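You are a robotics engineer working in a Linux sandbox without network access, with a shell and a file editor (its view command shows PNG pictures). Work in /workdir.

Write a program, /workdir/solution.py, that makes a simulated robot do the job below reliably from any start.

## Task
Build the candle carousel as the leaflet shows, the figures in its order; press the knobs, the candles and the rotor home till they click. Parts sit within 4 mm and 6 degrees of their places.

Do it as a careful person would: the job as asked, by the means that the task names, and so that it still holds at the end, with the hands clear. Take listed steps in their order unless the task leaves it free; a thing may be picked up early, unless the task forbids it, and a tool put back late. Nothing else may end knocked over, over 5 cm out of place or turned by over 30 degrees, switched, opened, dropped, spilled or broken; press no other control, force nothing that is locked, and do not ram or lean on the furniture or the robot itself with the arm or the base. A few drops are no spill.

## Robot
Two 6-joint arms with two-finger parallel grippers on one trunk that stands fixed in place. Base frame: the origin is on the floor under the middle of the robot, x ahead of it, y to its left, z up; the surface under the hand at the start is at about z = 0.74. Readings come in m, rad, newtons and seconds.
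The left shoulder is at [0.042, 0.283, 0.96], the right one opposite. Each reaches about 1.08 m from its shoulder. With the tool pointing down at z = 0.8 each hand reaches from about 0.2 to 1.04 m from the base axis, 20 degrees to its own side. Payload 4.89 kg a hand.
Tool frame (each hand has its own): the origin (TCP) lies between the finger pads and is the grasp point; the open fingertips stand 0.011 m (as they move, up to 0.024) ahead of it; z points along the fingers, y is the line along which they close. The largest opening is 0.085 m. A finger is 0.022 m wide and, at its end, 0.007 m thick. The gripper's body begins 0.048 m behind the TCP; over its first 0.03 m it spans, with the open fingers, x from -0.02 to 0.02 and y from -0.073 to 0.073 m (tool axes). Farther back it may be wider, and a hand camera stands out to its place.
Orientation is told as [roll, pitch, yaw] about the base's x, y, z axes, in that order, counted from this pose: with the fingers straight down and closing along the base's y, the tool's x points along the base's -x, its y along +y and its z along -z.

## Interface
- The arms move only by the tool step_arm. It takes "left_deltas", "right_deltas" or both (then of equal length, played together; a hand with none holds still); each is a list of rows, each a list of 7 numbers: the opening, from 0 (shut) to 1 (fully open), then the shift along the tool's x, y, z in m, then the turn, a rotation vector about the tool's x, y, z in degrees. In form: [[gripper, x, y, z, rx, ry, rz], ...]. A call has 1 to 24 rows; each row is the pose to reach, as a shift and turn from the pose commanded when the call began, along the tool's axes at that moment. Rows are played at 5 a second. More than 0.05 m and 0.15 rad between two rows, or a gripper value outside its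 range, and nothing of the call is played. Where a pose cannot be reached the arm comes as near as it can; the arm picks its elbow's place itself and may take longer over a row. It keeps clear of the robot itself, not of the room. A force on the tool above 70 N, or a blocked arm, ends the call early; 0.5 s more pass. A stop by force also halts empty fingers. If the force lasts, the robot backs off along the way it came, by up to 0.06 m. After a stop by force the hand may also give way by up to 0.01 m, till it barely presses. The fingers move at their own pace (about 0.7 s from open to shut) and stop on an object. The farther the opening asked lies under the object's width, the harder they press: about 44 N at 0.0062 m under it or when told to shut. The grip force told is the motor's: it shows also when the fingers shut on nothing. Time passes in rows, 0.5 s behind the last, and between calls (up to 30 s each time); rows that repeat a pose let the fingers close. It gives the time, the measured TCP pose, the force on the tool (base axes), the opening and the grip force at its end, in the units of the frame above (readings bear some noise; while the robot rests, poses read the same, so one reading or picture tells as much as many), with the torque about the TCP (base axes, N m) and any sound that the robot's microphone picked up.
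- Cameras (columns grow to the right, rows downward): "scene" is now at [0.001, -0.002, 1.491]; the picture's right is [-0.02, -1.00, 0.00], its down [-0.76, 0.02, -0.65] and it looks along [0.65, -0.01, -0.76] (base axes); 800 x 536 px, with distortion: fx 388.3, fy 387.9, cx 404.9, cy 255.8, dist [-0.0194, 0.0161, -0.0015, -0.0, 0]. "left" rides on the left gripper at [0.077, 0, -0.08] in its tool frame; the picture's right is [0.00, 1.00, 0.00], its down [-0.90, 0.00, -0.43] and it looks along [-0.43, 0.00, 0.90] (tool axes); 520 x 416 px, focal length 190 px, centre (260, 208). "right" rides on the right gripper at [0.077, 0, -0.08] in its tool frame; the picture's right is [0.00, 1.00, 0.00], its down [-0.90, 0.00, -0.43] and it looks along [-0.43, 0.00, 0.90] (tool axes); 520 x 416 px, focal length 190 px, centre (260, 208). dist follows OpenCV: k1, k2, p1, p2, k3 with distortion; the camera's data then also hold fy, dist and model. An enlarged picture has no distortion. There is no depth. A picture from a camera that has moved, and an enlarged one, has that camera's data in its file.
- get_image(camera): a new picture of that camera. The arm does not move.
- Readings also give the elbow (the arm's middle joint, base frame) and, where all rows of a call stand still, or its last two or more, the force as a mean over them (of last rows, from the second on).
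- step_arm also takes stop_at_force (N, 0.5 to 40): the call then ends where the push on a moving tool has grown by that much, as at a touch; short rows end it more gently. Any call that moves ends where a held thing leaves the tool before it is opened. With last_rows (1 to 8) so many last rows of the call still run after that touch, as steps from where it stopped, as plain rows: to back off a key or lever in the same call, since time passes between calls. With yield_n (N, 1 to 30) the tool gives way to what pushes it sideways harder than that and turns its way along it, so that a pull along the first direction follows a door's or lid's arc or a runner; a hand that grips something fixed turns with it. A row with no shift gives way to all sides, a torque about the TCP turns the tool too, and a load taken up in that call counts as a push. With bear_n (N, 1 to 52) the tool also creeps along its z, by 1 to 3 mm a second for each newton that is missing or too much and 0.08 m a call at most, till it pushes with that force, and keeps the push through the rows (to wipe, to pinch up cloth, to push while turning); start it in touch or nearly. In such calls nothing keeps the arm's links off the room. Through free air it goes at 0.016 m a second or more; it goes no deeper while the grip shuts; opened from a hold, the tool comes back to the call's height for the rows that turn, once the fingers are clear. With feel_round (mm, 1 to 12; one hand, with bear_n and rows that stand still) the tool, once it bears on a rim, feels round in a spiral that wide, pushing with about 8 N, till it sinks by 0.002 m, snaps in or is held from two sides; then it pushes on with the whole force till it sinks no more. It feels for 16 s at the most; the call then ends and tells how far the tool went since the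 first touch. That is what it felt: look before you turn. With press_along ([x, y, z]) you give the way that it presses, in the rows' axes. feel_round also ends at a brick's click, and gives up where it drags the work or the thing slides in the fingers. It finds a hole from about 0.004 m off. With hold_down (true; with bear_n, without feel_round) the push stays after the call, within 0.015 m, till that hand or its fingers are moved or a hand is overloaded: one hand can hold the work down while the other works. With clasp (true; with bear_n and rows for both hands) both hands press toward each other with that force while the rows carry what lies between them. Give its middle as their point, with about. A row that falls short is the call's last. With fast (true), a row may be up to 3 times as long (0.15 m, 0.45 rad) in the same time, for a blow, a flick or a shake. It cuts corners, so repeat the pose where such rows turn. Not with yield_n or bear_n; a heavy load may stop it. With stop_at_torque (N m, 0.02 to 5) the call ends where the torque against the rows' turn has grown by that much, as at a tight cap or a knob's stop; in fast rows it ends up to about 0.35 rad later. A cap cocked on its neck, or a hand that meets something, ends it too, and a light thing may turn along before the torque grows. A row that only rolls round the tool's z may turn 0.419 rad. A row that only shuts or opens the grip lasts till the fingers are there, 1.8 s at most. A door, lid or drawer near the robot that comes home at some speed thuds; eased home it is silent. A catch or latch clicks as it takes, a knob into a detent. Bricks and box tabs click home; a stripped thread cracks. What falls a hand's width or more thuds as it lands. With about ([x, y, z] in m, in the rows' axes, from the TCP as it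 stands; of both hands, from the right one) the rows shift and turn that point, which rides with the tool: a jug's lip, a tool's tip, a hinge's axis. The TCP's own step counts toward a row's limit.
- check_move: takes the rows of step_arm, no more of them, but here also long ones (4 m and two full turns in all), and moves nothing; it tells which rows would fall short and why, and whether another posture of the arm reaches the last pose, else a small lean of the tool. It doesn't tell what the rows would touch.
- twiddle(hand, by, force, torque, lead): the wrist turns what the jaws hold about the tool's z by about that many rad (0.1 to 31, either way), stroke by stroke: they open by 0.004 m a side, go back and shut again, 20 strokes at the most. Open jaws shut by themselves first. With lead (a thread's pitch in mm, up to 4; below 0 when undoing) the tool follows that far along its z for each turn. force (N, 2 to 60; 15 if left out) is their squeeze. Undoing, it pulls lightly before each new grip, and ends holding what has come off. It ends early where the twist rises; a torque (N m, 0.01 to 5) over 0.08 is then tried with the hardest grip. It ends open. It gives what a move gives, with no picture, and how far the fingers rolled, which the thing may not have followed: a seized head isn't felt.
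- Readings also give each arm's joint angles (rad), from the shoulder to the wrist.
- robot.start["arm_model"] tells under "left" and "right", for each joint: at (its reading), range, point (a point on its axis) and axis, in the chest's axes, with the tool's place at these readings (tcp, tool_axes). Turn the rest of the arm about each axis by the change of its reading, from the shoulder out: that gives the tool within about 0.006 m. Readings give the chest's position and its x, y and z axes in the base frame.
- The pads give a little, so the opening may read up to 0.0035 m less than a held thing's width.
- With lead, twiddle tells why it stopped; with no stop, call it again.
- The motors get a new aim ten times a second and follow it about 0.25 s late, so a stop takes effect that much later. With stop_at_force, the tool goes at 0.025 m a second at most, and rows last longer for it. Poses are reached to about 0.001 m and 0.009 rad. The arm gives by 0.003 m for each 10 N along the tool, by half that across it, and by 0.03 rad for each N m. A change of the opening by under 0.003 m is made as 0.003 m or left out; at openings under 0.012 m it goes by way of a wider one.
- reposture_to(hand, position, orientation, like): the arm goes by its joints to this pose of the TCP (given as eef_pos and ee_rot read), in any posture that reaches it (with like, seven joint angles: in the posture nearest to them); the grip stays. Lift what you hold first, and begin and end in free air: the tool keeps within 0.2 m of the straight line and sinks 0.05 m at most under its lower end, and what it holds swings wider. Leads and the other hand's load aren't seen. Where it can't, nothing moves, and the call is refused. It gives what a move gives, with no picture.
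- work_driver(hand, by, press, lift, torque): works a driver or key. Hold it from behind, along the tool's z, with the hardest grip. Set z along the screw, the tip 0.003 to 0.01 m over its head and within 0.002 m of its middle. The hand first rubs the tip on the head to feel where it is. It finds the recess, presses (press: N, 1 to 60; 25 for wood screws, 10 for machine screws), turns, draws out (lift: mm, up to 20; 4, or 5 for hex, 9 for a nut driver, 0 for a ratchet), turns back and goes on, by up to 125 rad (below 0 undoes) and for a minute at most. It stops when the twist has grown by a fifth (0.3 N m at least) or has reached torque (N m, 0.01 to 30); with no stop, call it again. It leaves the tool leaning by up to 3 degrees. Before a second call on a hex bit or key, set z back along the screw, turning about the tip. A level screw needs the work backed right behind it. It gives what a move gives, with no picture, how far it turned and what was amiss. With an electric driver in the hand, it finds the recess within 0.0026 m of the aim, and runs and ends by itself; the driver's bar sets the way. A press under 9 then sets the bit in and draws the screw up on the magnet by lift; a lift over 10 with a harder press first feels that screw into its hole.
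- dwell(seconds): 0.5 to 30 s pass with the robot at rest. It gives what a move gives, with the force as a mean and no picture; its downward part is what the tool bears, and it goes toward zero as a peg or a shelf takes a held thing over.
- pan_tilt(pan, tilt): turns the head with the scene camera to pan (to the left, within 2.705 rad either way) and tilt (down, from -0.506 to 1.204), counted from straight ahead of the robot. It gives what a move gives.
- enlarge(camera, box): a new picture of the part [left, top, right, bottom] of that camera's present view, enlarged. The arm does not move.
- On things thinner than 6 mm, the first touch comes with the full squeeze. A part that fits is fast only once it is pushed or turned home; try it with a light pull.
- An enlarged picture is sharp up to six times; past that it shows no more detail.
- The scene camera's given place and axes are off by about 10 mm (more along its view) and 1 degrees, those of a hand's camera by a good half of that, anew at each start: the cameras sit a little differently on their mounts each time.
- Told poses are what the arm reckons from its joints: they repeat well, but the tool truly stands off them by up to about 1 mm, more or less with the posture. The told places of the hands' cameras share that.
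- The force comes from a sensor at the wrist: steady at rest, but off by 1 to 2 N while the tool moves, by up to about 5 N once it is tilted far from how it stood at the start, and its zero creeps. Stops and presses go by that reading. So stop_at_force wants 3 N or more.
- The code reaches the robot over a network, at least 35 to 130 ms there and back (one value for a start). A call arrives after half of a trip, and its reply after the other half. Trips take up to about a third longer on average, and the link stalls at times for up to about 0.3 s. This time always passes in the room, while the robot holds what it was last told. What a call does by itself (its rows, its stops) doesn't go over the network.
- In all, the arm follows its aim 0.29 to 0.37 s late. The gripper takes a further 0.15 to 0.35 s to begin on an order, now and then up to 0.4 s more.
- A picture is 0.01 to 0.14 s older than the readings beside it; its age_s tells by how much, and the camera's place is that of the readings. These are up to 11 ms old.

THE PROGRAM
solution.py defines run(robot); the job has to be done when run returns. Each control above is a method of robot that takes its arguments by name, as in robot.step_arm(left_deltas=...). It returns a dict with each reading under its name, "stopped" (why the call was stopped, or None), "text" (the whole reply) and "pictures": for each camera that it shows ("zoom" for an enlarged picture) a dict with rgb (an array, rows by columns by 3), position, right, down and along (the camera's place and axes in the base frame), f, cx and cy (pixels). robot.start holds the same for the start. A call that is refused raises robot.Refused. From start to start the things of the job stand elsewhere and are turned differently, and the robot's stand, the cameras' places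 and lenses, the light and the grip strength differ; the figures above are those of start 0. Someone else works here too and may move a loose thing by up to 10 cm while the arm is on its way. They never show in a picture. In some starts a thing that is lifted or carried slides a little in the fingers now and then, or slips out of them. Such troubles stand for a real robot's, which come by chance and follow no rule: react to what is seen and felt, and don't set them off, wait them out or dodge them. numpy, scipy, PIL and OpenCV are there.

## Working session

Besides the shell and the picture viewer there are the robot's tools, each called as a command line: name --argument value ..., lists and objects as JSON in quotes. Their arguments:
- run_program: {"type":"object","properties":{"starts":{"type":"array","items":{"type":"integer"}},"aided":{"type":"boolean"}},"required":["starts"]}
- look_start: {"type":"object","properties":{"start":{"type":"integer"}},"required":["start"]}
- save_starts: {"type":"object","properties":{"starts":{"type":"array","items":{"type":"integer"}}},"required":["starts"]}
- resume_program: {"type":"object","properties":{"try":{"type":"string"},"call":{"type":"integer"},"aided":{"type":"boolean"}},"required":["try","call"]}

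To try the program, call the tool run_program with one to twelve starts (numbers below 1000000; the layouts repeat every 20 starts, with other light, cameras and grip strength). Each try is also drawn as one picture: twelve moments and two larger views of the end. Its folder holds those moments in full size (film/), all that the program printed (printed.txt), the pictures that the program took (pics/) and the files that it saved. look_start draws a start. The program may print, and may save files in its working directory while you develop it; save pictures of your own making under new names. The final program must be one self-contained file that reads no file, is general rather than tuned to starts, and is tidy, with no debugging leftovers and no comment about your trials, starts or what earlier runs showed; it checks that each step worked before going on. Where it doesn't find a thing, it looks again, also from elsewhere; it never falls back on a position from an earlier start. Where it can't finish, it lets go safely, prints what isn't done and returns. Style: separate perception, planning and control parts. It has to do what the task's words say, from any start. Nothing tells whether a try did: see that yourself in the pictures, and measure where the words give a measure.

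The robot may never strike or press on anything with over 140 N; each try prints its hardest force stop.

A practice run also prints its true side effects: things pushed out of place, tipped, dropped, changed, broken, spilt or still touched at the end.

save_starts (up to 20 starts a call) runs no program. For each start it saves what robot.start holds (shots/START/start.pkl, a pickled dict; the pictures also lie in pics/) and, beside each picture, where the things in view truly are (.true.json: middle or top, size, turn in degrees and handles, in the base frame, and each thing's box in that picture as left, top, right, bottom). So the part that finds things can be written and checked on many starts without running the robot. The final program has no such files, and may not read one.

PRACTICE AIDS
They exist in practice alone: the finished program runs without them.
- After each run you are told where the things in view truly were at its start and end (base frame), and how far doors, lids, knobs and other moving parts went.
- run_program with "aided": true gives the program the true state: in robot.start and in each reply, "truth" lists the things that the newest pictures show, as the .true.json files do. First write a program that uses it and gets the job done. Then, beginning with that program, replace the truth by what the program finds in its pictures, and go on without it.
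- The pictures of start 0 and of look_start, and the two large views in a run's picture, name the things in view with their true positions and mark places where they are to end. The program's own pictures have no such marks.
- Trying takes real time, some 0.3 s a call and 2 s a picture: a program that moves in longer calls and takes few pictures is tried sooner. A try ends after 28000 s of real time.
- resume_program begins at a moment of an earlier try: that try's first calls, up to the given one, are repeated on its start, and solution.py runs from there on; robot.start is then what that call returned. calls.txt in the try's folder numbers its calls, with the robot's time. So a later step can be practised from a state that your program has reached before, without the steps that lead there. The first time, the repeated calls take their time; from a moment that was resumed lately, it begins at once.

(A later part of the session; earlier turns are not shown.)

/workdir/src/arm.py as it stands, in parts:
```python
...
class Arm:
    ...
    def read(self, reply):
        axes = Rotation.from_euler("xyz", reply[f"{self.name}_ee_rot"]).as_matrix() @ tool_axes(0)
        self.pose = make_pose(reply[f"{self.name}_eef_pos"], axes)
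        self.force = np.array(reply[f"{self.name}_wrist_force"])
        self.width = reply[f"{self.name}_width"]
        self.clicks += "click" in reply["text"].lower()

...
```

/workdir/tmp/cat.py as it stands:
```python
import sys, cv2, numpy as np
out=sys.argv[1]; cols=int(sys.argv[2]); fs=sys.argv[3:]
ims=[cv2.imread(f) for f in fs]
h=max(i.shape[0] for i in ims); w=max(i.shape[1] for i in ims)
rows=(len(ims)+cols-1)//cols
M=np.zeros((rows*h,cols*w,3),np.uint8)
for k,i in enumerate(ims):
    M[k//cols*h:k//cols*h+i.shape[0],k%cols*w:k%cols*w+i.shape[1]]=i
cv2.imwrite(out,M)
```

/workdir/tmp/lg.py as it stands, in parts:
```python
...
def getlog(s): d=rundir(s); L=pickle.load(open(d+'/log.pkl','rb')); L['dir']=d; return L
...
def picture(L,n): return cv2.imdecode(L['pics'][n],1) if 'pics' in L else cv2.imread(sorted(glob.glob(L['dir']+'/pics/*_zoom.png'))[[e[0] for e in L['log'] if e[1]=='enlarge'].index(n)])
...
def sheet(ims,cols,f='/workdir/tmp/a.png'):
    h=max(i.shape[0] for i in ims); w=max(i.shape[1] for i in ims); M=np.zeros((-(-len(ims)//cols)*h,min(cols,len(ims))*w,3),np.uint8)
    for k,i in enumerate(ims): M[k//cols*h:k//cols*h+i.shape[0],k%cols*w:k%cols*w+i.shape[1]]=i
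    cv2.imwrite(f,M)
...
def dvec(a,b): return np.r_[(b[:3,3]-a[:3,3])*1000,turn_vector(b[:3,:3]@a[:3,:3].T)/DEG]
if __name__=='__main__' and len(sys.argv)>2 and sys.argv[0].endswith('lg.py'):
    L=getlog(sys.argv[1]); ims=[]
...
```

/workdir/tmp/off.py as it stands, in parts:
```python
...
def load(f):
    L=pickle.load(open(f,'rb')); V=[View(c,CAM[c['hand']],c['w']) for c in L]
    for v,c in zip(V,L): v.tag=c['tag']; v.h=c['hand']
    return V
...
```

```bash
cd /workdir && ls runs/013_start3 && cut -c1-170 runs/013_start3/full.txt | sed -n 1,400p | grep -v "play 1  True\|cal " | head -230
```

```text
calls.txt
film
film.png
full.txt
log.pkl
pics
printed.txt
solution.py
state_0.pkl
state_1.pkl
state_2.pkl
state_3.pkl
state_4.pkl
state_5.pkl
state_6.pkl
state_7.pkl
[19]   play 2  True F [-0.5 -0.2  0. ] w85.2 err [-0.1  0.   0.2] part 
[34] STEP 0 bearing 
[34]  plan bearing right pick -45/-0/0 place -52/-0/0 cost 0.2
[49]   fit#1 sharpen bearing q0.80 [0.  1.2 0.8 0.  0.  0. ]
[52]   fit#2 take bearing q0.73 [ 0.  -0.  -0.2  0.   0.   0. ]
[54]   play 6 12 True F [-0.8 -0.3  0.1] w19.2 err [-0.1 -0.6 -0.3] part [-169.   -24.5   24.8]
[55]   fit#3 measure_load bearing q0.53 [ 0.   0.3  0.   0.1  0.  -0. ]
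[61]   fit#4 sharpen base q0.93 [-0.2  0.3 -0.1  0.   0.  -0. ]
[63]   fit#5 measure_load bearing q0.61 [ 0.1 -0.1  0.2 -0.1 -0.   0. ]
[66]   play 7 4 True F [ 0.1 -0.1  0.3] w19.2 err [ 0.  -0.3  0.2] part [-0.1 -0.1 20.7]
[67]   play 7 6 False F [-0.2 -0.1  1.3] w19.2 err [0.1 0.  0. ] part [ 0.1 -0.2 18.9]
[73]   fit#6 measure_built bearing q0.70 [ 0.2 -0.1  0.   0.  -0.   0. ]
[73]  built bearing [-0.1 -0.4 18.9] lean 0.0
[73] STEP 1 spindle 
[73]  plan spindle right pick 86/-0/0 place 83/-0/0 cost 0.2
[77]   fit#7 sharpen spindle q0.95 [-0.1 -0.8  0.8  0.   0.   0. ]
[80]   fit#8 take spindle q0.94 [-0.  -0.1  0.3  0.   0.   0. ]
[82]   play 6 12 True F [ 0.  -0.3 -0.3] w5.6 err [0.2 0.  0.3] part [-304.4 -101.8   30.6]
[83]   fit#9 measure_load spindle q0.74 [ 0.3  0.3  0.   0.1 -0.   0. ]
[89]   fit#10 sharpen base q0.95 [ 0.  -0.4 -0.1  0.   0.  -0. ]
[89]   fit#11 measure_built bearing q0.90 [-0.   0.1  0.3 -0.   0.1 -0. ]
[91]   fit#12 measure_load spindle q0.81 [ 0.1  0.2 -0.   0.1  0.   0. ]
[94]   play 7 4 True F [-0.1 -0.4 -0.1] w5.6 err [ 0.3 -0.   0. ] part [-0.2 -1.1 33.2]
[95]   play 15 6 False F [-0.3  0.1  1.4] w5.6 err [ 0.2 -0.  -0. ] part [-0.2 -1.  23.2]
[101]   fit#13 measure_built spindle q0.92 [-0.3 -0.1  0.5  0.1  0.1 -0. ]
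[101]  built spindle [-0.2 -0.7 23.7] lean 0.1
[101] STEP 2 turntable 
[101]  plan turntable right pick 16/42/0 place 8/42/0 cost 0.9
[105]   fit#14 sharpen turntable q0.60 [-0.   0.9  0.4  0.   0.  -0.1]
[108]   fit#15 take turntable q0.60 [-0.1  0.   0.1  0.   0.  -0.1]
[110]   play 6 12 True F [ 0.9 -0.2 -2.1] w16.8 err [ 0.2  0.6 -0.1] part [233.3  99.5  25.8]
[111]   fit#16 measure_load turntable q0.40 [-0.1 -0.1  0.1 -0.1  0.2 -0. ]
[117]   fit#17 sharpen base q0.96 [ 0.4 -0.1  0.5 -0.  -0.   0.1]
[117]   fit#18 measure_built spindle q0.94 [ 0.1 -0.1 -0.3 -0.1 -0.3  0. ]
[119]   fit#19 measure_load turntable q0.49 [ 0.1  0.   0.   0.   0.1 -0. ]
[122]   play 7 4 True F [ 0.8 -0.2 -1.7] w16.8 err [ 0.2  0.1 -0. ] part [ -0.   -0.5 194.4]
[124]   play 37 6 True F [ 0.4 -0.2 -0.8] w16.8 err [0.3 0.4 0.3] part [ 0.1 -1.1 48.7]
[125]   play 8 6 False F [ 1.3 -0.1  0.3] w16.8 err [-0.3  0.6 -0. ] part [ 0.4 -0.6 44.8]
[131]   fit#20 measure_built turntable q0.58 [ 0.6 -1.  -0.2  0.3 -1.3  6.8]
[131]  built turntable [-0.6 -1.  44.6] lean 1.6
[131] STEP 3 gnome 
[131]  plan gnome right pick -0/25/0 place 0/27/0 cost 0.4
[135]   fit#21 sharpen gnome q0.87 [-0.8 -0.4  1.2  0.   0.   0. ]
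[138]   fit#22 take gnome q0.85 [-0.1 -0.   0.2  0.   0.   0. ]
[140]   play 6 12 True F [ 0.  -0.2 -1.2] w22.8 err [-0.7  0.2 -0.5] part [-219.7  182.    24.5]
[141]   fit#23 measure_load gnome q0.74 [ 0.1 -0.6  0.3  0.  -0.1 -0.1]
[147]   fit#24 sharpen base q0.90 [-0.2  0.4  0.  -0.  -0.   0. ]
[147]   fit#25 measure_built turntable q0.60 [ 0.3 -0.6 -0.1  0.9 -0.1  1.5]
[149]   fit#26 measure_load gnome q0.74 [ 0.1  0.1  0.4 -0.  -0.1  0. ]
[152]   play 8 4 True F [ 0.1  0.2 -0.8] w22.8 err [ 0.6 -0.2  0.3] part [ 2.4 34.3 55.8]
[153]   play 10 6 False F [-0.8 -0.1  0.1] w22.8 err [-0.5 -0.1 -0. ] part [ 2.8 35.2 47.5]
[159]   fit#27 measure_built gnome q0.09 [-0.9  2.1 -0.  -0.1 -0.   0. ]
[159]  built gnome [ 5.1 35.7 47.5] lean 2.0
[159] STEP 4 snowman 
[159]  plan snowman left pick -120/25/0 place -118/23/1 cost 0.7
[175]   fit#29 sharpen snowman q0.81 [-0.   0.   0.2  0.   0.   0. ]
[178]   fit#30 take snowman q0.79 [ 0.  -0.1 -0.1  0.   0.   0. ]
[180]   play 6 12 True F [ 0.3 -0.5  1. ] w24.0 err [0.2 0.  0. ] part [-311.5  238.9   25.8]
[181]   fit#31 measure_load snowman q0.56 [-0.3  0.2 -0.   0.   0.  -0. ]
[187]   fit#32 sharpen base q0.89 [-0.  -0.3  0.1 -0.  -0.   0. ]
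[187]   fit#33 measure_built turntable q0.22 [ 0.8  0.4  0.1  0.5 -0.2  8.7]
[189]   fit#34 measure_load snowman q0.70 [-0.1  0.1  0.1 -0.1 -0.1 -0. ]
[192]   play 7 4 True F [-0.4  0.2  2. ] w24.0 err [ 0.1  0.  -0.1] part [ 30.4 -18.5  58.2]
[193]   play 10 6 False F [-0.6  1.9  4.1] w24.0 err [0.1 0.9 0. ] part [ 31.4 -18.9  54.4]
[199]   fit#35 measure_built snowman q0.05 [-1.  -0.9  2.1  0.1 -0.  -0. ]
[199]  built snowman [ 30.7 -17.8  56.4] lean 2.9
[199] STEP 5 fir 
[199]  plan fir left pick 120/25/0 place 115/26/-2 cost 0.4
[204]   fit#36 sharpen fir q0.67 [ 1.  -2.3  2.6  0.   0.   0. ]
[207]   fit#37 take fir q0.66 [-0.  -0.   0.2  0.   0.   0. ]
[209]   play 6 12 True F [0.2 0.7 1.3] w24.0 err [0.  0.4 0.1] part [-147.1   94.9   25.5]
[210]   fit#38 measure_load fir q0.77 [ 0.1  0.1 -0.2  0.   0.1 -0. ]
[216]   fit#39 sharpen base q0.81 [-0.2  0.4 -0.3  0.   0.   0. ]
[216]   fit#40 measure_built turntable q0.26 [ 0.2 -0.   0.  -0.1  0.2 16. ]
[218]   fit#41 measure_load fir q0.73 [-0.1  0.1  0.1  0.1  0.1  0. ]
[221]   play 8 4 False F [ 0.7 -0.7  2.7] w24.0 err [ 0.5 -1.1 -0. ] part [-26.8 -29.1  58.9]
[223]   play 6 4 False F [ 1.5 -0.2  2.9] w24.0 err [ 0.3 -1.3 -0.1] part [-27.1 -30.2  58.4]
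[225]   play 6 4 False F [ 0.9 -0.3  2.8] w24.0 err [ 0.6 -0.7 -0. ] part [-25.6 -30.   59.6]
[227]   play 6 4 False F [ 1.4 -0.6  3. ] w24.0 err [ 0.8 -1.  -0. ] part [-25.8 -29.   59.9]
[229]   play 6 4 False F [ 1.5 -0.8  3.3] w24.0 err [ 0.5 -0.7 -0. ] part [-26.4 -27.7  59.5]
[231]   play 7 4 False F [ 1.6 -0.6  3.1] w24.0 err [ 0.6 -1.2 -0. ] part [-27.9 -28.4  58.2]
[233]   play 6 4 False F [ 1.5 -0.7  2.8] w24.0 err [ 1.  -0.6 -0. ] part [-27.6 -30.2  58.1]
[235]   play 6 4 False F [ 1.1 -0.2  3.1] w24.0 err [ 0.6 -0.6 -0. ] part [-26.8 -31.6  58.1]
[237]   play 6 4 False F [ 1.2 -0.4  2.4] w24.0 err [ 0.6 -0.8 -0. ] part [-25.5 -31.4  58.5]
[239]   play 6 4 False F [ 1.2 -0.7  3.2] w24.0 err [ 0.8 -0.7 -0. ] part [-24.4 -30.5  59.8]
[241]   play 6 4 False F [ 1.5 -0.7  3.3] w24.0 err [ 0.3 -1.1 -0. ] part [-24.5 -28.4  60.5]
[243]   play 6 4 False F [1.5 0.1 3.2] w24.0 err [ 0.3 -0.4 -0. ] part [-24.7 -27.3  61.2]
[245]   play 6 4 False F [ 1.1 -0.6  4. ] w24.0 err [ 0.7 -0.4  0. ] part [-25.8 -27.   60.1]
[247]   play 7 4 False F [ 1.4 -0.3  3.6] w24.0 err [ 0.1 -0.7 -0. ] part [-27.5 -26.6  59.2]
[249]   play 7 4 False F [ 1.  -0.2  2.7] w24.0 err [ 0.5 -0.4 -0. ] part [-28.3 -28.1  57.9]
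[251]   play 6 4 True F [ 0.6 -0.1  2.5] w24.0 err [ 0.2 -0.2  0.2] part [-28.2 -29.4  56.4]
[252]   play 10 6 False F [ 2.3 -1.9  4.3] w24.0 err [ 0.  -1.6 -0.1] part [-29.6 -29.1  50.6]
[258]   fit#42 measure_built fir q0.03 [-0.9 -1.7 -0.8  0.1 -0.  -0. ]
[258]  built fir [-31.2 -28.   49.8] lean 2.2
[258] STEP 6 post 
[258]  plan post left pick -49/30/0 place -52/30/-0 cost 0.4
[263]   fit#43 sharpen post q0.49 [-0.3  0.1  0.4  0.   0.   0. ]
[266]   fit#44 take post q0.52 [ 0.6 -0.2  0.4  0.   0.   0. ]
[268]   play 6 12 True F [-0.9  0.1  1.4] w16.0 err [ 0.4  0.3 -0.2] part [-371.   -85.1   30.1]
[269]   fit#45 measure_load post q0.86 [ 1.4 -1.4 -0.  -0.6 -0.6  0. ]
[275]   fit#46 sharpen base q0.86 [ 0.4  0.1  0.3  0.  -0.  -0. ]
[277]   fit#47 measure_load post q0.88 [ 0.6  0.1 -0.1 -0.1 -0.2  0.1]
[280]   play 8 4 True F [-0.5  0.1  1.8] w16.0 err [ 0.6 -0.5 -0.1] part [73.2 -0.3 27.7]
[281]   play 14 6 False F [ 0.  -0.4  2.1] w16.0 err [ 0.3 -0.2  0. ] part [73.5 -0.1 18.1]
[287]   fit#48 measure_built post q0.74 [-0.5  0.3  0.3 -0.3 -0.3 -0. ]
[287]  built post [73.9  0.3 18.3] lean 0.5
[287] STEP 7 post 
[287]  plan post left pick -49/15/0 place -52/15/-0 cost 0.3
[291]   fit#49 sharpen post q0.59 [ 1.3 -0.3  0.6  0.   0.   0. ]
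e "solution.py", line 1625, in take
    arm.move(at_height(pick, top[2, 3]), shifted(pick, UP * 0.045))
    ~~~~~~~~^^^^^^^^^^^^^^^^^^^^^^^^^^^^^^^^^^^^^^^^^^^^^^^^^^^^^^^
  File "solution.py", line 1463, in move
    raise Trouble("the arm did not arrive")
<run_path>.Trouble: the arm did not arrive
```

```bash
cd /workdir && python tmp/lg.py 013_start3 20 25:1 27 33:1 35 40:1 && for s in 0 6 9; do echo == $s; cut -c1-150 runs/013_start$s/full.txt | grep -v "play 1  True\|cal \|measure_load\|sharpen base\|take " | sed -n '14,200p' | head -70; done
```

```text
== 0
[81] STEP 1 spindle 
[81]  plan spindle right pick 96/-0/0 place 91/-0/0 cost 0.2
[86]   fit#7 sharpen spindle q0.94 [-0.  -0.1 -1.   0.   0.   0. ]
[91]   play 6 12 True F [ 0.7 -0.2 -1.3] w5.6 err [-0.4 -0.2 -0.5] part [ 151.5 -265.3   29.8]
[98]   fit#11 measure_built bearing q0.91 [ 0.1  0.4  0.8 -0.  -0.1 -0. ]
[103]   play 8 4 True F [ 0.1 -0.4 -0.1] w5.6 err [-0.   0.1  0.4] part [-0.3 -0.1 33.7]
[104]   play 14 6 False F [ 0.6 -0.7  1.1] w5.6 err [ 0.4 -0.1  0. ] part [ 0.2 -0.4 23.1]
[110]   fit#13 measure_built spindle q0.90 [-0.1  1.   0.1  0.3  0.3  0. ]
[110]  built spindle [ 0.2  0.6 23.2] lean 0.1
[110] STEP 2 turntable 
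[110]  plan turntable right pick -43/42/0 place -14/42/0 cost 1.0
[114]   fit#14 sharpen turntable q0.64 [-0.2 -0.7 -0.1  0.   0.   0.1]
[119]   play 6 12 True F [-1.4  1.1 -1.8] w16.8 err [0.2 0.3 0.3] part [-56.5 194.8  25.5]
[126]   fit#18 measure_built spindle q0.95 [ 0.2 -0.3  0.3 -0.1 -0.2  0. ]
[131]   play 7 4 True F [-1.2  0.9 -1.3] w16.8 err [0.4 0.3 0.3] part [  0.4   0.9 194.7]
[133]   play 37 6 True F [-1.1  1.2 -1.2] w16.8 err [-0.2 -0.1 -0. ] part [ 0.1  0.3 48.4]
[134]   play 8 6 True F [-1.5  1.   4.4] w16.8 err [-0.2  0.1  3.4] part [ 0.2  0.5 43.8]
[140]   fit#20 measure_built turntable q0.77 [-0.4  0.6  0.5 -2.1 -2.   4.1]
[140]  built turntable [-0.2  1.1 44.4] lean 3.1
[140] STEP 3 gnome 
[140]  plan gnome right pick 45/25/0 place 50/25/-3 cost 0.4
[144]   fit#21 sharpen gnome q0.76 [-0.4  0.2  1.8  0.   0.   0. ]
[149]   play 6 12 True F [ 0.4 -0.6 -0.9] w23.6 err [ 0.1 -0.7  0.5] part [-192.5 -195.6   25.4]
[156]   fit#25 measure_built turntable q0.67 [-0.3  0.1  0.6 -0.3 -0.7 -0. ]
[161]   play 8 4 True F [ 0.4 -0.6 -0.2] w23.6 err [-0.3 -0.5  0.6] part [-17.3 -31.1  58. ]
[162]   play 10 6 True F [-1.3 -1.8  3.4] w23.6 err [ 0.2 -0.6  1.2] part [-16.3 -31.5  48.6]
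[168]   fit#27 measure_built gnome q0.52 [-0.5 -2.7 -1.8  0.2 -0.  -0. ]
[168]  built gnome [-16.9 -34.3  46.8] lean 3.5
[168] STEP 4 snowman 
[168]  plan snowman right pick -60/25/0 place -55/29/1 cost 0.4
[172]   fit#28 sharpen snowman q0.75 [-0.3  0.6  0.4  0.   0.   0. ]
[177]   play 6 12 True F [-0.9  0.6 -0.8] w24.0 err [ 0.2  0.  -0. ] part [-143.4 -181.5   25.7]
[179]   ! stopped in row 7 (right hand): the held thing left the tool; the commanded pose is now the measured one
[179]   play 10  False F [-1.1  0.6 -0.6] w0.0 err [0. 0. 0.] part [-73.  -35.8  80.3]
n.py", line 1564, in look_over
    self.travel(arm, first)
    ~~~~~~~~~~~^^^^^^^^^^^^
  File "solution.py", line 1518, in travel
    arm.move(*route)
    ~~~~~~~~^^^^^^^^
  File "solution.py", line 1463, in move
    raise Trouble("the arm did not arrive")
<run_path>.Trouble: the arm did not arrive

== 6
[88]   fit#11 measure_built bearing q0.92 [0.2 0.1 0.4 0.  0.1 0. ]
[93]   play 8 4 True F [ 0.  -0.4 -0.9] w5.6 err [0.  0.1 0.5] part [ 0.2  0.1 33.9]
[94]   play 15 6 False F [ 0.3 -0.7  0.8] w5.6 err [ 0.7  0.3 -0. ] part [ 0.8  0.2 23.3]
[100]   fit#13 measure_built spindle q0.89 [ 0.1 -0.   0.4  0.2  0.1  0. ]
[100]  built spindle [ 0.8  0.2 23.7] lean 0.1
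[100] STEP 2 turntable 
[100]  plan turntable right pick -36/42/0 place -14/42/0 cost 1.0
[104]   fit#14 sharpen turntable q0.64 [-1.2  0.7  0.8  0.   0.  -0.2]
[109]   play 5 12 True F [ 0.  -1.  -1.8] w16.8 err [0.4 0.5 0.1] part [ 30.1 234.7  26. ]
[116]   fit#18 measure_built spindle q0.93 [-0.  -0.1 -0.4 -0.1 -0.   0. ]
[121]   play 7 4 True F [ 0.6 -1.2 -0.6] w16.8 err [ 0.  -0.1 -0.4] part [  1.    0.2 193.9]
[123]   play 37 6 True F [-0.5 -1.6 -0.6] w16.8 err [ 0.1 -0.1  0.2] part [ 0.8  0.2 48.5]
[124]   play 9 6 False F [-0.4 -1.3  0.4] w16.8 err [-0.8 -0.1  0. ] part [-0.1  0.2 44.4]
[130]   fit#20 measure_built turntable q0.64 [ 1.3 -0.1  0.2 -0.2 -1.  -6.7]
[130]  built turntable [ 1.3  0.1 44.6] lean 0.0
[130] STEP 3 gnome 
[130]  plan gnome right pick 90/15/0 place 99/15/0 cost 1.9
[135]   fit#21 sharpen gnome q0.75 [-0.5 -1.2  2.2  0.   0.   0. ]
[140]   play 6 12 True F [ 0.3 -1.  -1.3] w23.1 err [-0.  -0.4 -0.2] part [ 432.8 -250.3   25.1]
[147]   fit#25 measure_built turntable q0.77 [ 0.3  0.2  0.2  0.6 -0.2 -1.6]
[152]   play 8 4 True F [ 1.  -0.9  0.1] w23.1 err [ 0.2 -0.1  0.4] part [-20.5 -28.2  56.9]
[153]   play 11 6 False F [-0.1 -1.   0.2] w23.1 err [ 0.5 -0.9 -0. ] part [-20.2 -29.   49.8]
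[159]   fit#27 measure_built gnome q0.36 [-2.2 -1.6 -1.6  0.2 -0.1  0. ]
[159]  built gnome [-22.4 -30.5  48.2] lean 0.9
[159] STEP 4 snowman 
[159]  plan snowman right pick 135/25/0 place -82/24/0 cost 0.7
[163]   fit#28 sharpen snowman q0.71 [ 1.7 -1.5  1.7  0.   0.   0. ]
[168]   play 6 12 True F [ 1.2 -0.1 -1.3] w23.1 err [ 0.1 -0.2  0.6] part [ 354.  -288.4   26.3]
[176]   fit#32 measure_built turntable q0.24 [ 0.1  0.6  0.3  0.8 -0.3  5.3]
[181]   play 7 4 True F [-0.3  0.1 -0.5] w23.1 err [ 0.2 -0.4 -0.1] part [-14.4  32.2  57.7]
[182]   play 11 6 True F [-1.2  1.7  2.7] w23.1 err [0.1 0.7 1.1] part [-14.4  33.5  49. ]
[188]   fit#34 measure_built snowman q0.29 [-1.   2.6 -0.4 -0.1 -0.2 -0. ]
[188]  built snowman [-15.4  36.1  48.5] lean 1.6
[188] STEP 5 fir 
[188]  plan fir right pick -105/25/0 place 178/25/-1 cost 0.6
[192]   fit#35 sharpen fir q0.77 [0.2 2.5 2.5 0.  0.  0. ]
[197]   play 6 12 True F [-0.7  0.1 -1.6] w23.1 err [-0.3  0.1  0.1] part [ 138.3 -109.6   25.7]
[205]   fit#39 measure_built turntable q0.32 [-1.6 -0.7  0.8 -1.7  2.4 -5.8]
[210]   play 7 4 True F [-0.1  0.5 -0.9] w23.1 err [0.1 0.3 0.2] part [36.1 -4.9 57. ]
[211]   play 11 6 True F [ 1.9 -0.3  2.9] w23.1 err [ 0.4 -0.3  1.4] part [36.1 -5.5 48.2]
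[217]   fit#41 measure_built fir q0.50 [ 0.8  0.6 -0.  -0.   0.2 -0. ]
[217]  built fir [36.9 -4.9 48.2] lean 2.3
[217] STEP 6 post 
[217]  plan post right pick -39/-0/0 place -44/-0/-0 cost 0.2
[222]   fit#42 sharpen post q0.73 [ 0.3  0.2 -0.3  0.   0.   0. ]
e "solution.py", line 1625, in take
    arm.move(at_height(pick, top[2, 3]), shifted(pick, UP * 0.045))
    ~~~~~~~~^^^^^^^^^^^^^^^^^^^^^^^^^^^^^^^^^^^^^^^^^^^^^^^^^^^^^^^
  File "solution.py", line 1463, in move
    raise Trouble("the arm did not arrive")
<run_path>.Trouble: the arm did not arrive

== 9
[88]   fit#11 measure_built bearing q0.90 [ 0.1 -0.1  0.1 -0.   0.   0. ]
[93]   play 7 4 True F [ 0.4 -0.2 -0.4] w5.7 err [-0.2 -0.3 -0.4] part [-0.5 -0.4 32.6]
[94]   play 14 6 False F [0.1 0.  0.5] w5.7 err [-0.1 -0.2  0. ] part [-0.4 -0.8 26. ]
[100]   fit#13 measure_built spindle q0.89 [-0.2  1.2 -2.2  0.2  0.1  0. ]
[100]  built spindle [ 0.8 -0.5 23.8] lean 0.1
[100] STEP 2 turntable 
[100]  plan turntable right pick 22/42/0 place 41/42/0 cost 1.0
[104]   fit#14 sharpen turntable q0.64 [ 0.8  1.1 -0.8  0.   0.   0.1]
[109]   play 6 12 True F [0.  2.2 0.3] w18.1 err [-0.3  0.2 -0. ] part [194.1  73.2  25.5]
[116]   fit#18 measure_built spindle q0.90 [ 0.   0.2 -0.4  0.   0.   0. ]
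[121]   play 7 4 True F [-0.3  1.9  0.8] w18.1 err [ 0.3 -0.1  0.7] part [  0.5  -1.1 195. ]
[123]   play 37 6 True F [-0.7  2.6  0.7] w18.1 err [ 0.3 -0.2  0.2] part [ 0.8 -0.8 48.5]
[124]   play 9 6 False F [-0.5  2.3  2.3] w18.1 err [-0.1 -0.3 -0. ] part [ 0.8 -0.6 45. ]
[130]   fit#20 measure_built turntable q0.66 [-1.1 -0.2  0.1  0.4 -1.  -0.1]
[130]  built turntable [ 0.5  0.5 45.1] lean 1.3
[130] STEP 3 gnome 
[130]  plan gnome right pick 15/25/0 place 11/26/1 cost 0.4
[134]   fit#21 sharpen gnome q0.84 [-1.3  0.7  1.5  0.   0.   0. ]
[139]   play 6 12 True F [ 0.3  1.  -0.1] w23.2 err [-0.4  0.2  0.1] part [-298.1   43.8   25.4]
[146]   fit#25 measure_built turntable q0.65 [-0.2 -0.2 -0.1  0.2 -1.5  0.2]
[151]   play 8 4 True F [-0.1  0.9  0.7] w23.2 err [0.2 0.4 0.4] part [ 0.2 37.1 55.8]
[152]   play 10 6 True F [-0.5  1.1  2. ] w23.2 err [-0.6  0.4  0.7] part [ 0.4 37.4 46.1]
[158]   fit#27 measure_built gnome q0.60 [-1.   0.   1.3 -0.3 -0.1  0. ]
[158]  built gnome [ 0.4 38.4 47.4] lean 2.8
[158] STEP 4 snowman 
[158]  plan snowman right pick -75/25/0 place -94/24/3 cost 0.5
[162]   fit#28 sharpen snowman q0.02 [ 0.3  0.9 -0.4  0.   0.   0. ]
ker.build(step)
    ~~~~~~~~~~~~^^^^^^
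  File "solution.py", line 1763, in g
    r=f(s,*a,**k)
  File "solution.py", line 1694, in build
    transfer = self.take(part, step)
  File "solution.py", line 1620, in take
    raise Trouble("the part is not there")
<run_path>.Trouble: the part is not there
```

View /workdir/tmp/a.png

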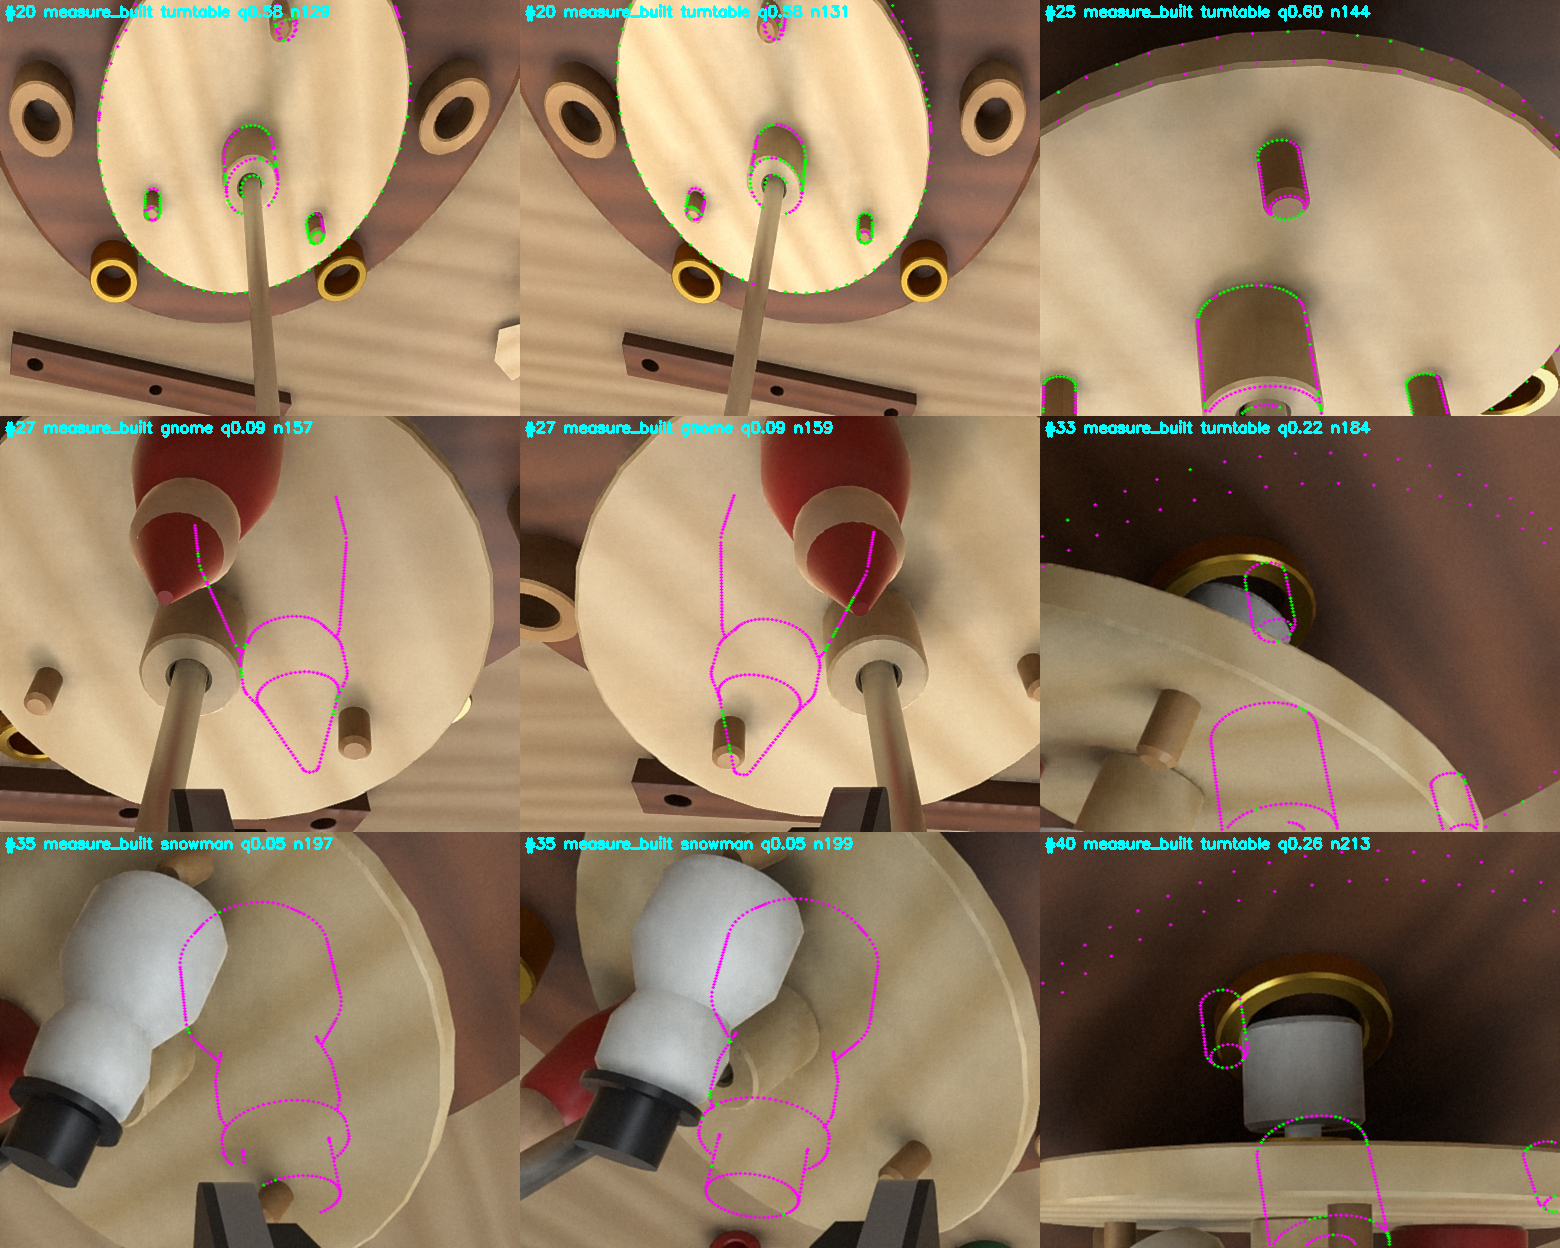

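```bash
cd /workdir && cat > tmp/pp.py <<'E'
exec(open('/workdir/tmp/lg.py').read().split("if __name__")[0])
L=getlog(sys.argv[1]); lo,hi=int(sys.argv[2]),int(sys.argv[3]); sc=float(sys.argv[4]) if len(sys.argv)>4 else .75
ims=[]
for n in sorted(L['pics']):
    if lo<=n<=hi:
        im=cv2.resize(picture(L,n),None,fx=sc,fy=sc,interpolation=cv2.INTER_AREA); e=[x for x in L['log'] if x[0]==n][0]
        cv2.putText(im,'n%d %s'%(n,e[2].get('camera')),(4,16),0,.5,(255,255,0),2); ims.append(im)
sheet(ims,int(sys.argv[5]) if len(sys.argv)>5 else 4)
E
python tmp/pp.py 013_start3 157 186; python - <<'E'
import pickle,numpy as np
L=pickle.load(open('/workdir/runs/013_start3/log.pkl','rb'))
for n,name,kw,r in L['log']:
    if 150<=n<=186 and name=='step_arm':
        h=[k for k in kw if k.endswith('deltas')][0].split('_')[0]
        print(n,h,len(kw[h+'_deltas']),'t%.1f'%r['t'],np.round(r[h+'_eef_pos'],3),np.round(r[h+'_wrist_force'],1),r['stopped'])
E
sed -n 1,40p runs/013_start3/printed.txt | cut -c1-600
```

```text
150 right 3 t214.2 [0.622 0.085 0.829] [ 0.3 -0.4 -0.6] None
152 right 8 t216.6 [0.623 0.085 0.822] [ 0.1  0.2 -0.8] None
153 right 10 t219.6 [0.622 0.085 0.814] [-0.8 -0.1  0.1] stopped in row 10 (right hand): the force on the tool changed by as much as was asked; the commanded pose now lies on the row's line, as far along as the tool got
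154 right 1 t220.9 [0.623 0.085 0.814] [ 0.5 -0.3 -1.1] None
155 right 4 t222.4 [0.623 0.086 0.867] [-0.5  0.2 -0.8] None
156 right 4 t224.0 [0.623 0.053 0.866] [ 0.1  0.7 -0.4] None
158 right 3 t225.4 [0.622 0.122 0.866] [-0.4 -1.4 -0.5] None
160 right 24 t239.3 [ 0.399 -0.561  1.173] [-0.6  0.4  0.4] None
161 right 4 t240.8 [ 0.38 -0.62  1.2 ] [-0.4  0.   0. ] None
162 left 22 t246.0 [0.66  0.08  0.907] [0.1 0.1 2.6] None
164 left 13 t249.6 [0.711 0.087 0.873] [-0.5  0.1  1.3] None
166 left 8 t252.1 [0.608 0.087 0.908] [-0.2  1.2  1.3] None
168 left 13 t255.6 [0.667 0.081 0.937] [-0.5  0.2  1.8] None
170 left 12 t258.9 [0.668 0.097 0.908] [ 0.4 -0.3  1.1] None
172 left 17 t263.7 [ 0.443 -0.233  0.829] [0.1 0.3 1.4] None
174 left 3 t265.1 [ 0.503 -0.268  0.828] [-0.3  0.5  1.3] None
176 left 3 t266.6 [ 0.473 -0.248  0.813] [-0.2 -0.1  1.9] None
177 left 9 t269.1 [ 0.474 -0.248  0.769] [-0.2  0.2  1.6] None
179 left 1 t270.8 [ 0.473 -0.248  0.769] [-0.5  0.2  1.7] None
180 left 6 t272.7 [ 0.474 -0.248  0.794] [ 0.3 -0.5  1. ] None
182 left 20 t277.8 [0.651 0.14  0.869] [-0.3  0.2  1.8] None
185 left 3 t279.3 [0.713 0.108 0.87 ] [0.1 0.5 0.8] None
    raise Trouble("the arm did not arrive")
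<run_path>.Trouble: the arm did not arrive

real 558 s, calls 292
```

View /workdir/tmp/a.png

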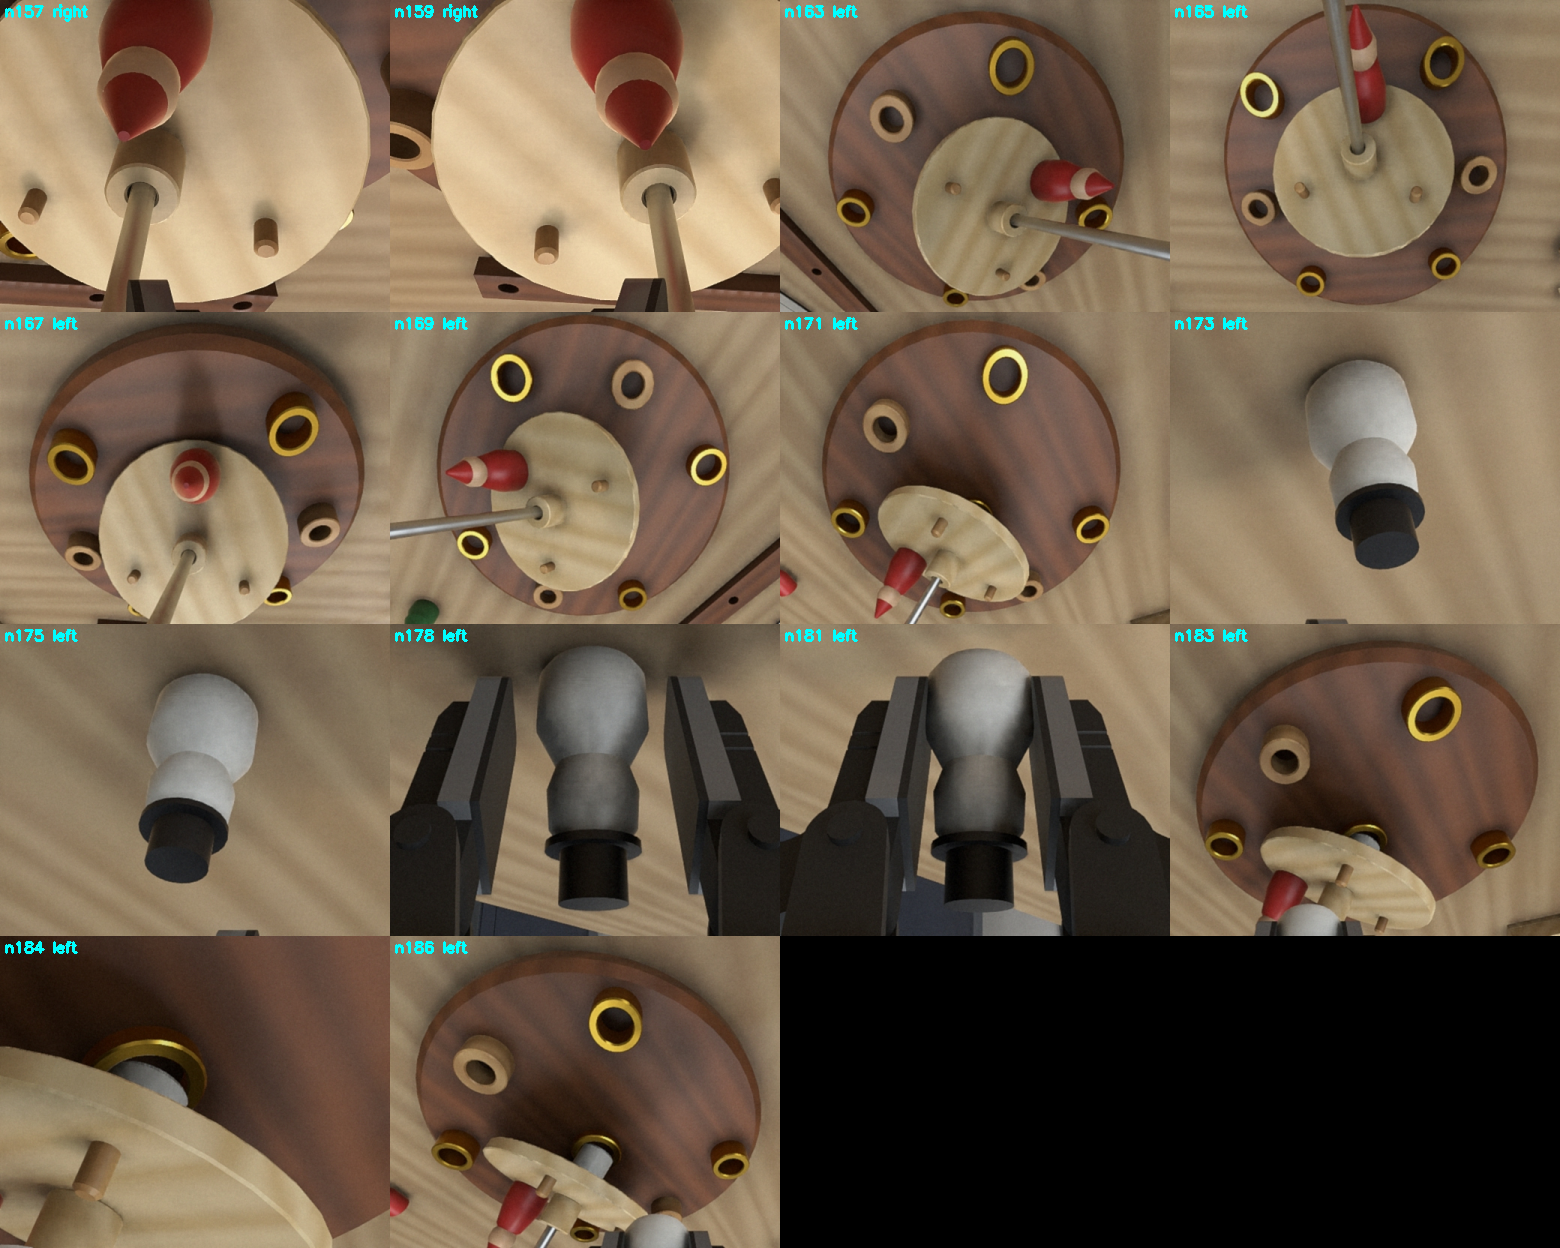

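View /workdir/runs/013_start6/film.png

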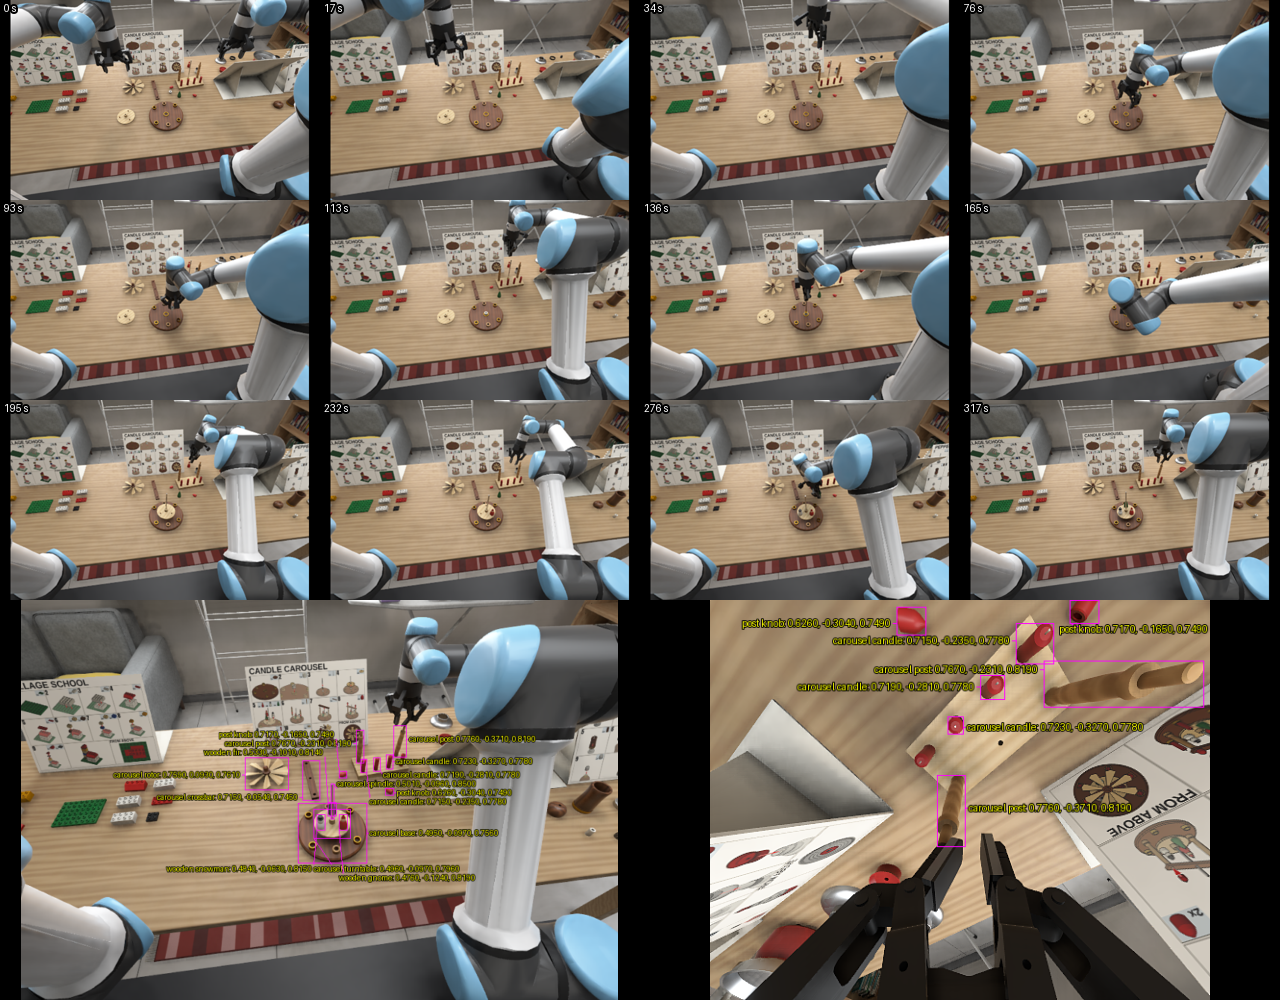

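```bash
cd /workdir && cat > tmp/calls.py <<'E'
import pickle,numpy as np,sys
np.set_printoptions(precision=3,suppress=True,linewidth=200)
L=pickle.load(open('/workdir/runs/%s/log.pkl'%sys.argv[1],'rb')); lo,hi=int(sys.argv[2]),int(sys.argv[3])
for n,name,kw,r in L['log']:
    if lo<=n<=hi and name=='step_arm':
        h=[k for k in kw if k.endswith('deltas')][0].split('_')[0]
        print(n,h,len(kw[h+'_deltas']),'t%.1f'%r['t'],np.round(r[h+'_eef_pos'],4),np.round(np.degrees(r[h+'_ee_rot']),1),'F',np.round(r[h+'_wrist_force'],1),'w%.1f'%(r[h+'_width']*1e3),'last',np.round(kw[h+'_deltas'][-1],3),(r['stopped'] or '')[:60])
    elif lo<=n<=hi and name!='enlarge': print(n,name,kw,r['stopped'])
E
python tmp/calls.py 013_start6 217 230; python tmp/calls.py 013_start3 287 300; python tmp/lg.py 013_start6 42; cp tmp/a.png tmp/b.png;  python tmp/lg.py 013_start3 43 44:2 49; python tmp/cat.py tmp/c.png 1 tmp/b.png tmp/a.png
```

```text
218 right 24 t311.5 [ 0.703 -0.324  0.931] [-0.2 -6.1 17.4] F [ 0.6 -0.1 -1. ] w26.9 last [  0.312   0.129   0.185  -0.131  42.      6.641 155.651] 
219 right 10 t314.2 [ 0.76  -0.391  0.916] [  0.   -0.1 -38.6] F [ 0.6 -0.4 -0.3] w26.9 last [ 0.312 -0.033 -0.081  0.019  2.716  5.901 55.91 ] 
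221 right 3 t315.7 [ 0.804 -0.336  0.916] [  0.   -0.1 -38.6] F [ 0.  -0.6 -0.4] w26.9 last [ 0.312 -0.     0.07  -0.    -0.     0.029 -0.008] 
223 right 3 t317.1 [ 0.783 -0.365  0.909] [ -0.3  -0.3 -38.6] F [ 0.7  0.2 13.7] w28.4 last [ 0.312 -0.    -0.035  0.015 -0.     0.029 -0.008] 
288 left 14 t424.9 [ 0.783 -0.151  0.917] [ -0.1 -15.  -48.5] F [-0.8  0.6  2.5] w26.9 last [ 0.312 -0.284 -0.126  0.182 -1.196 13.923 -2.856] 
290 left 3 t426.4 [ 0.836 -0.104  0.917] [ -0.2 -15.  -48.5] F [-1.1 -0.2  1.5] w26.9 last [ 0.312 -0.     0.07  -0.    -0.024  0.003  0.016] 
292 left 3 t427.8 [ 0.808 -0.126  0.91 ] [ -0.3 -15.3 -48.5] F [-0.2  0.4 11.5] w26.9 last [ 0.312  0.005 -0.035  0.013 -0.053  0.003  0.016] 
```

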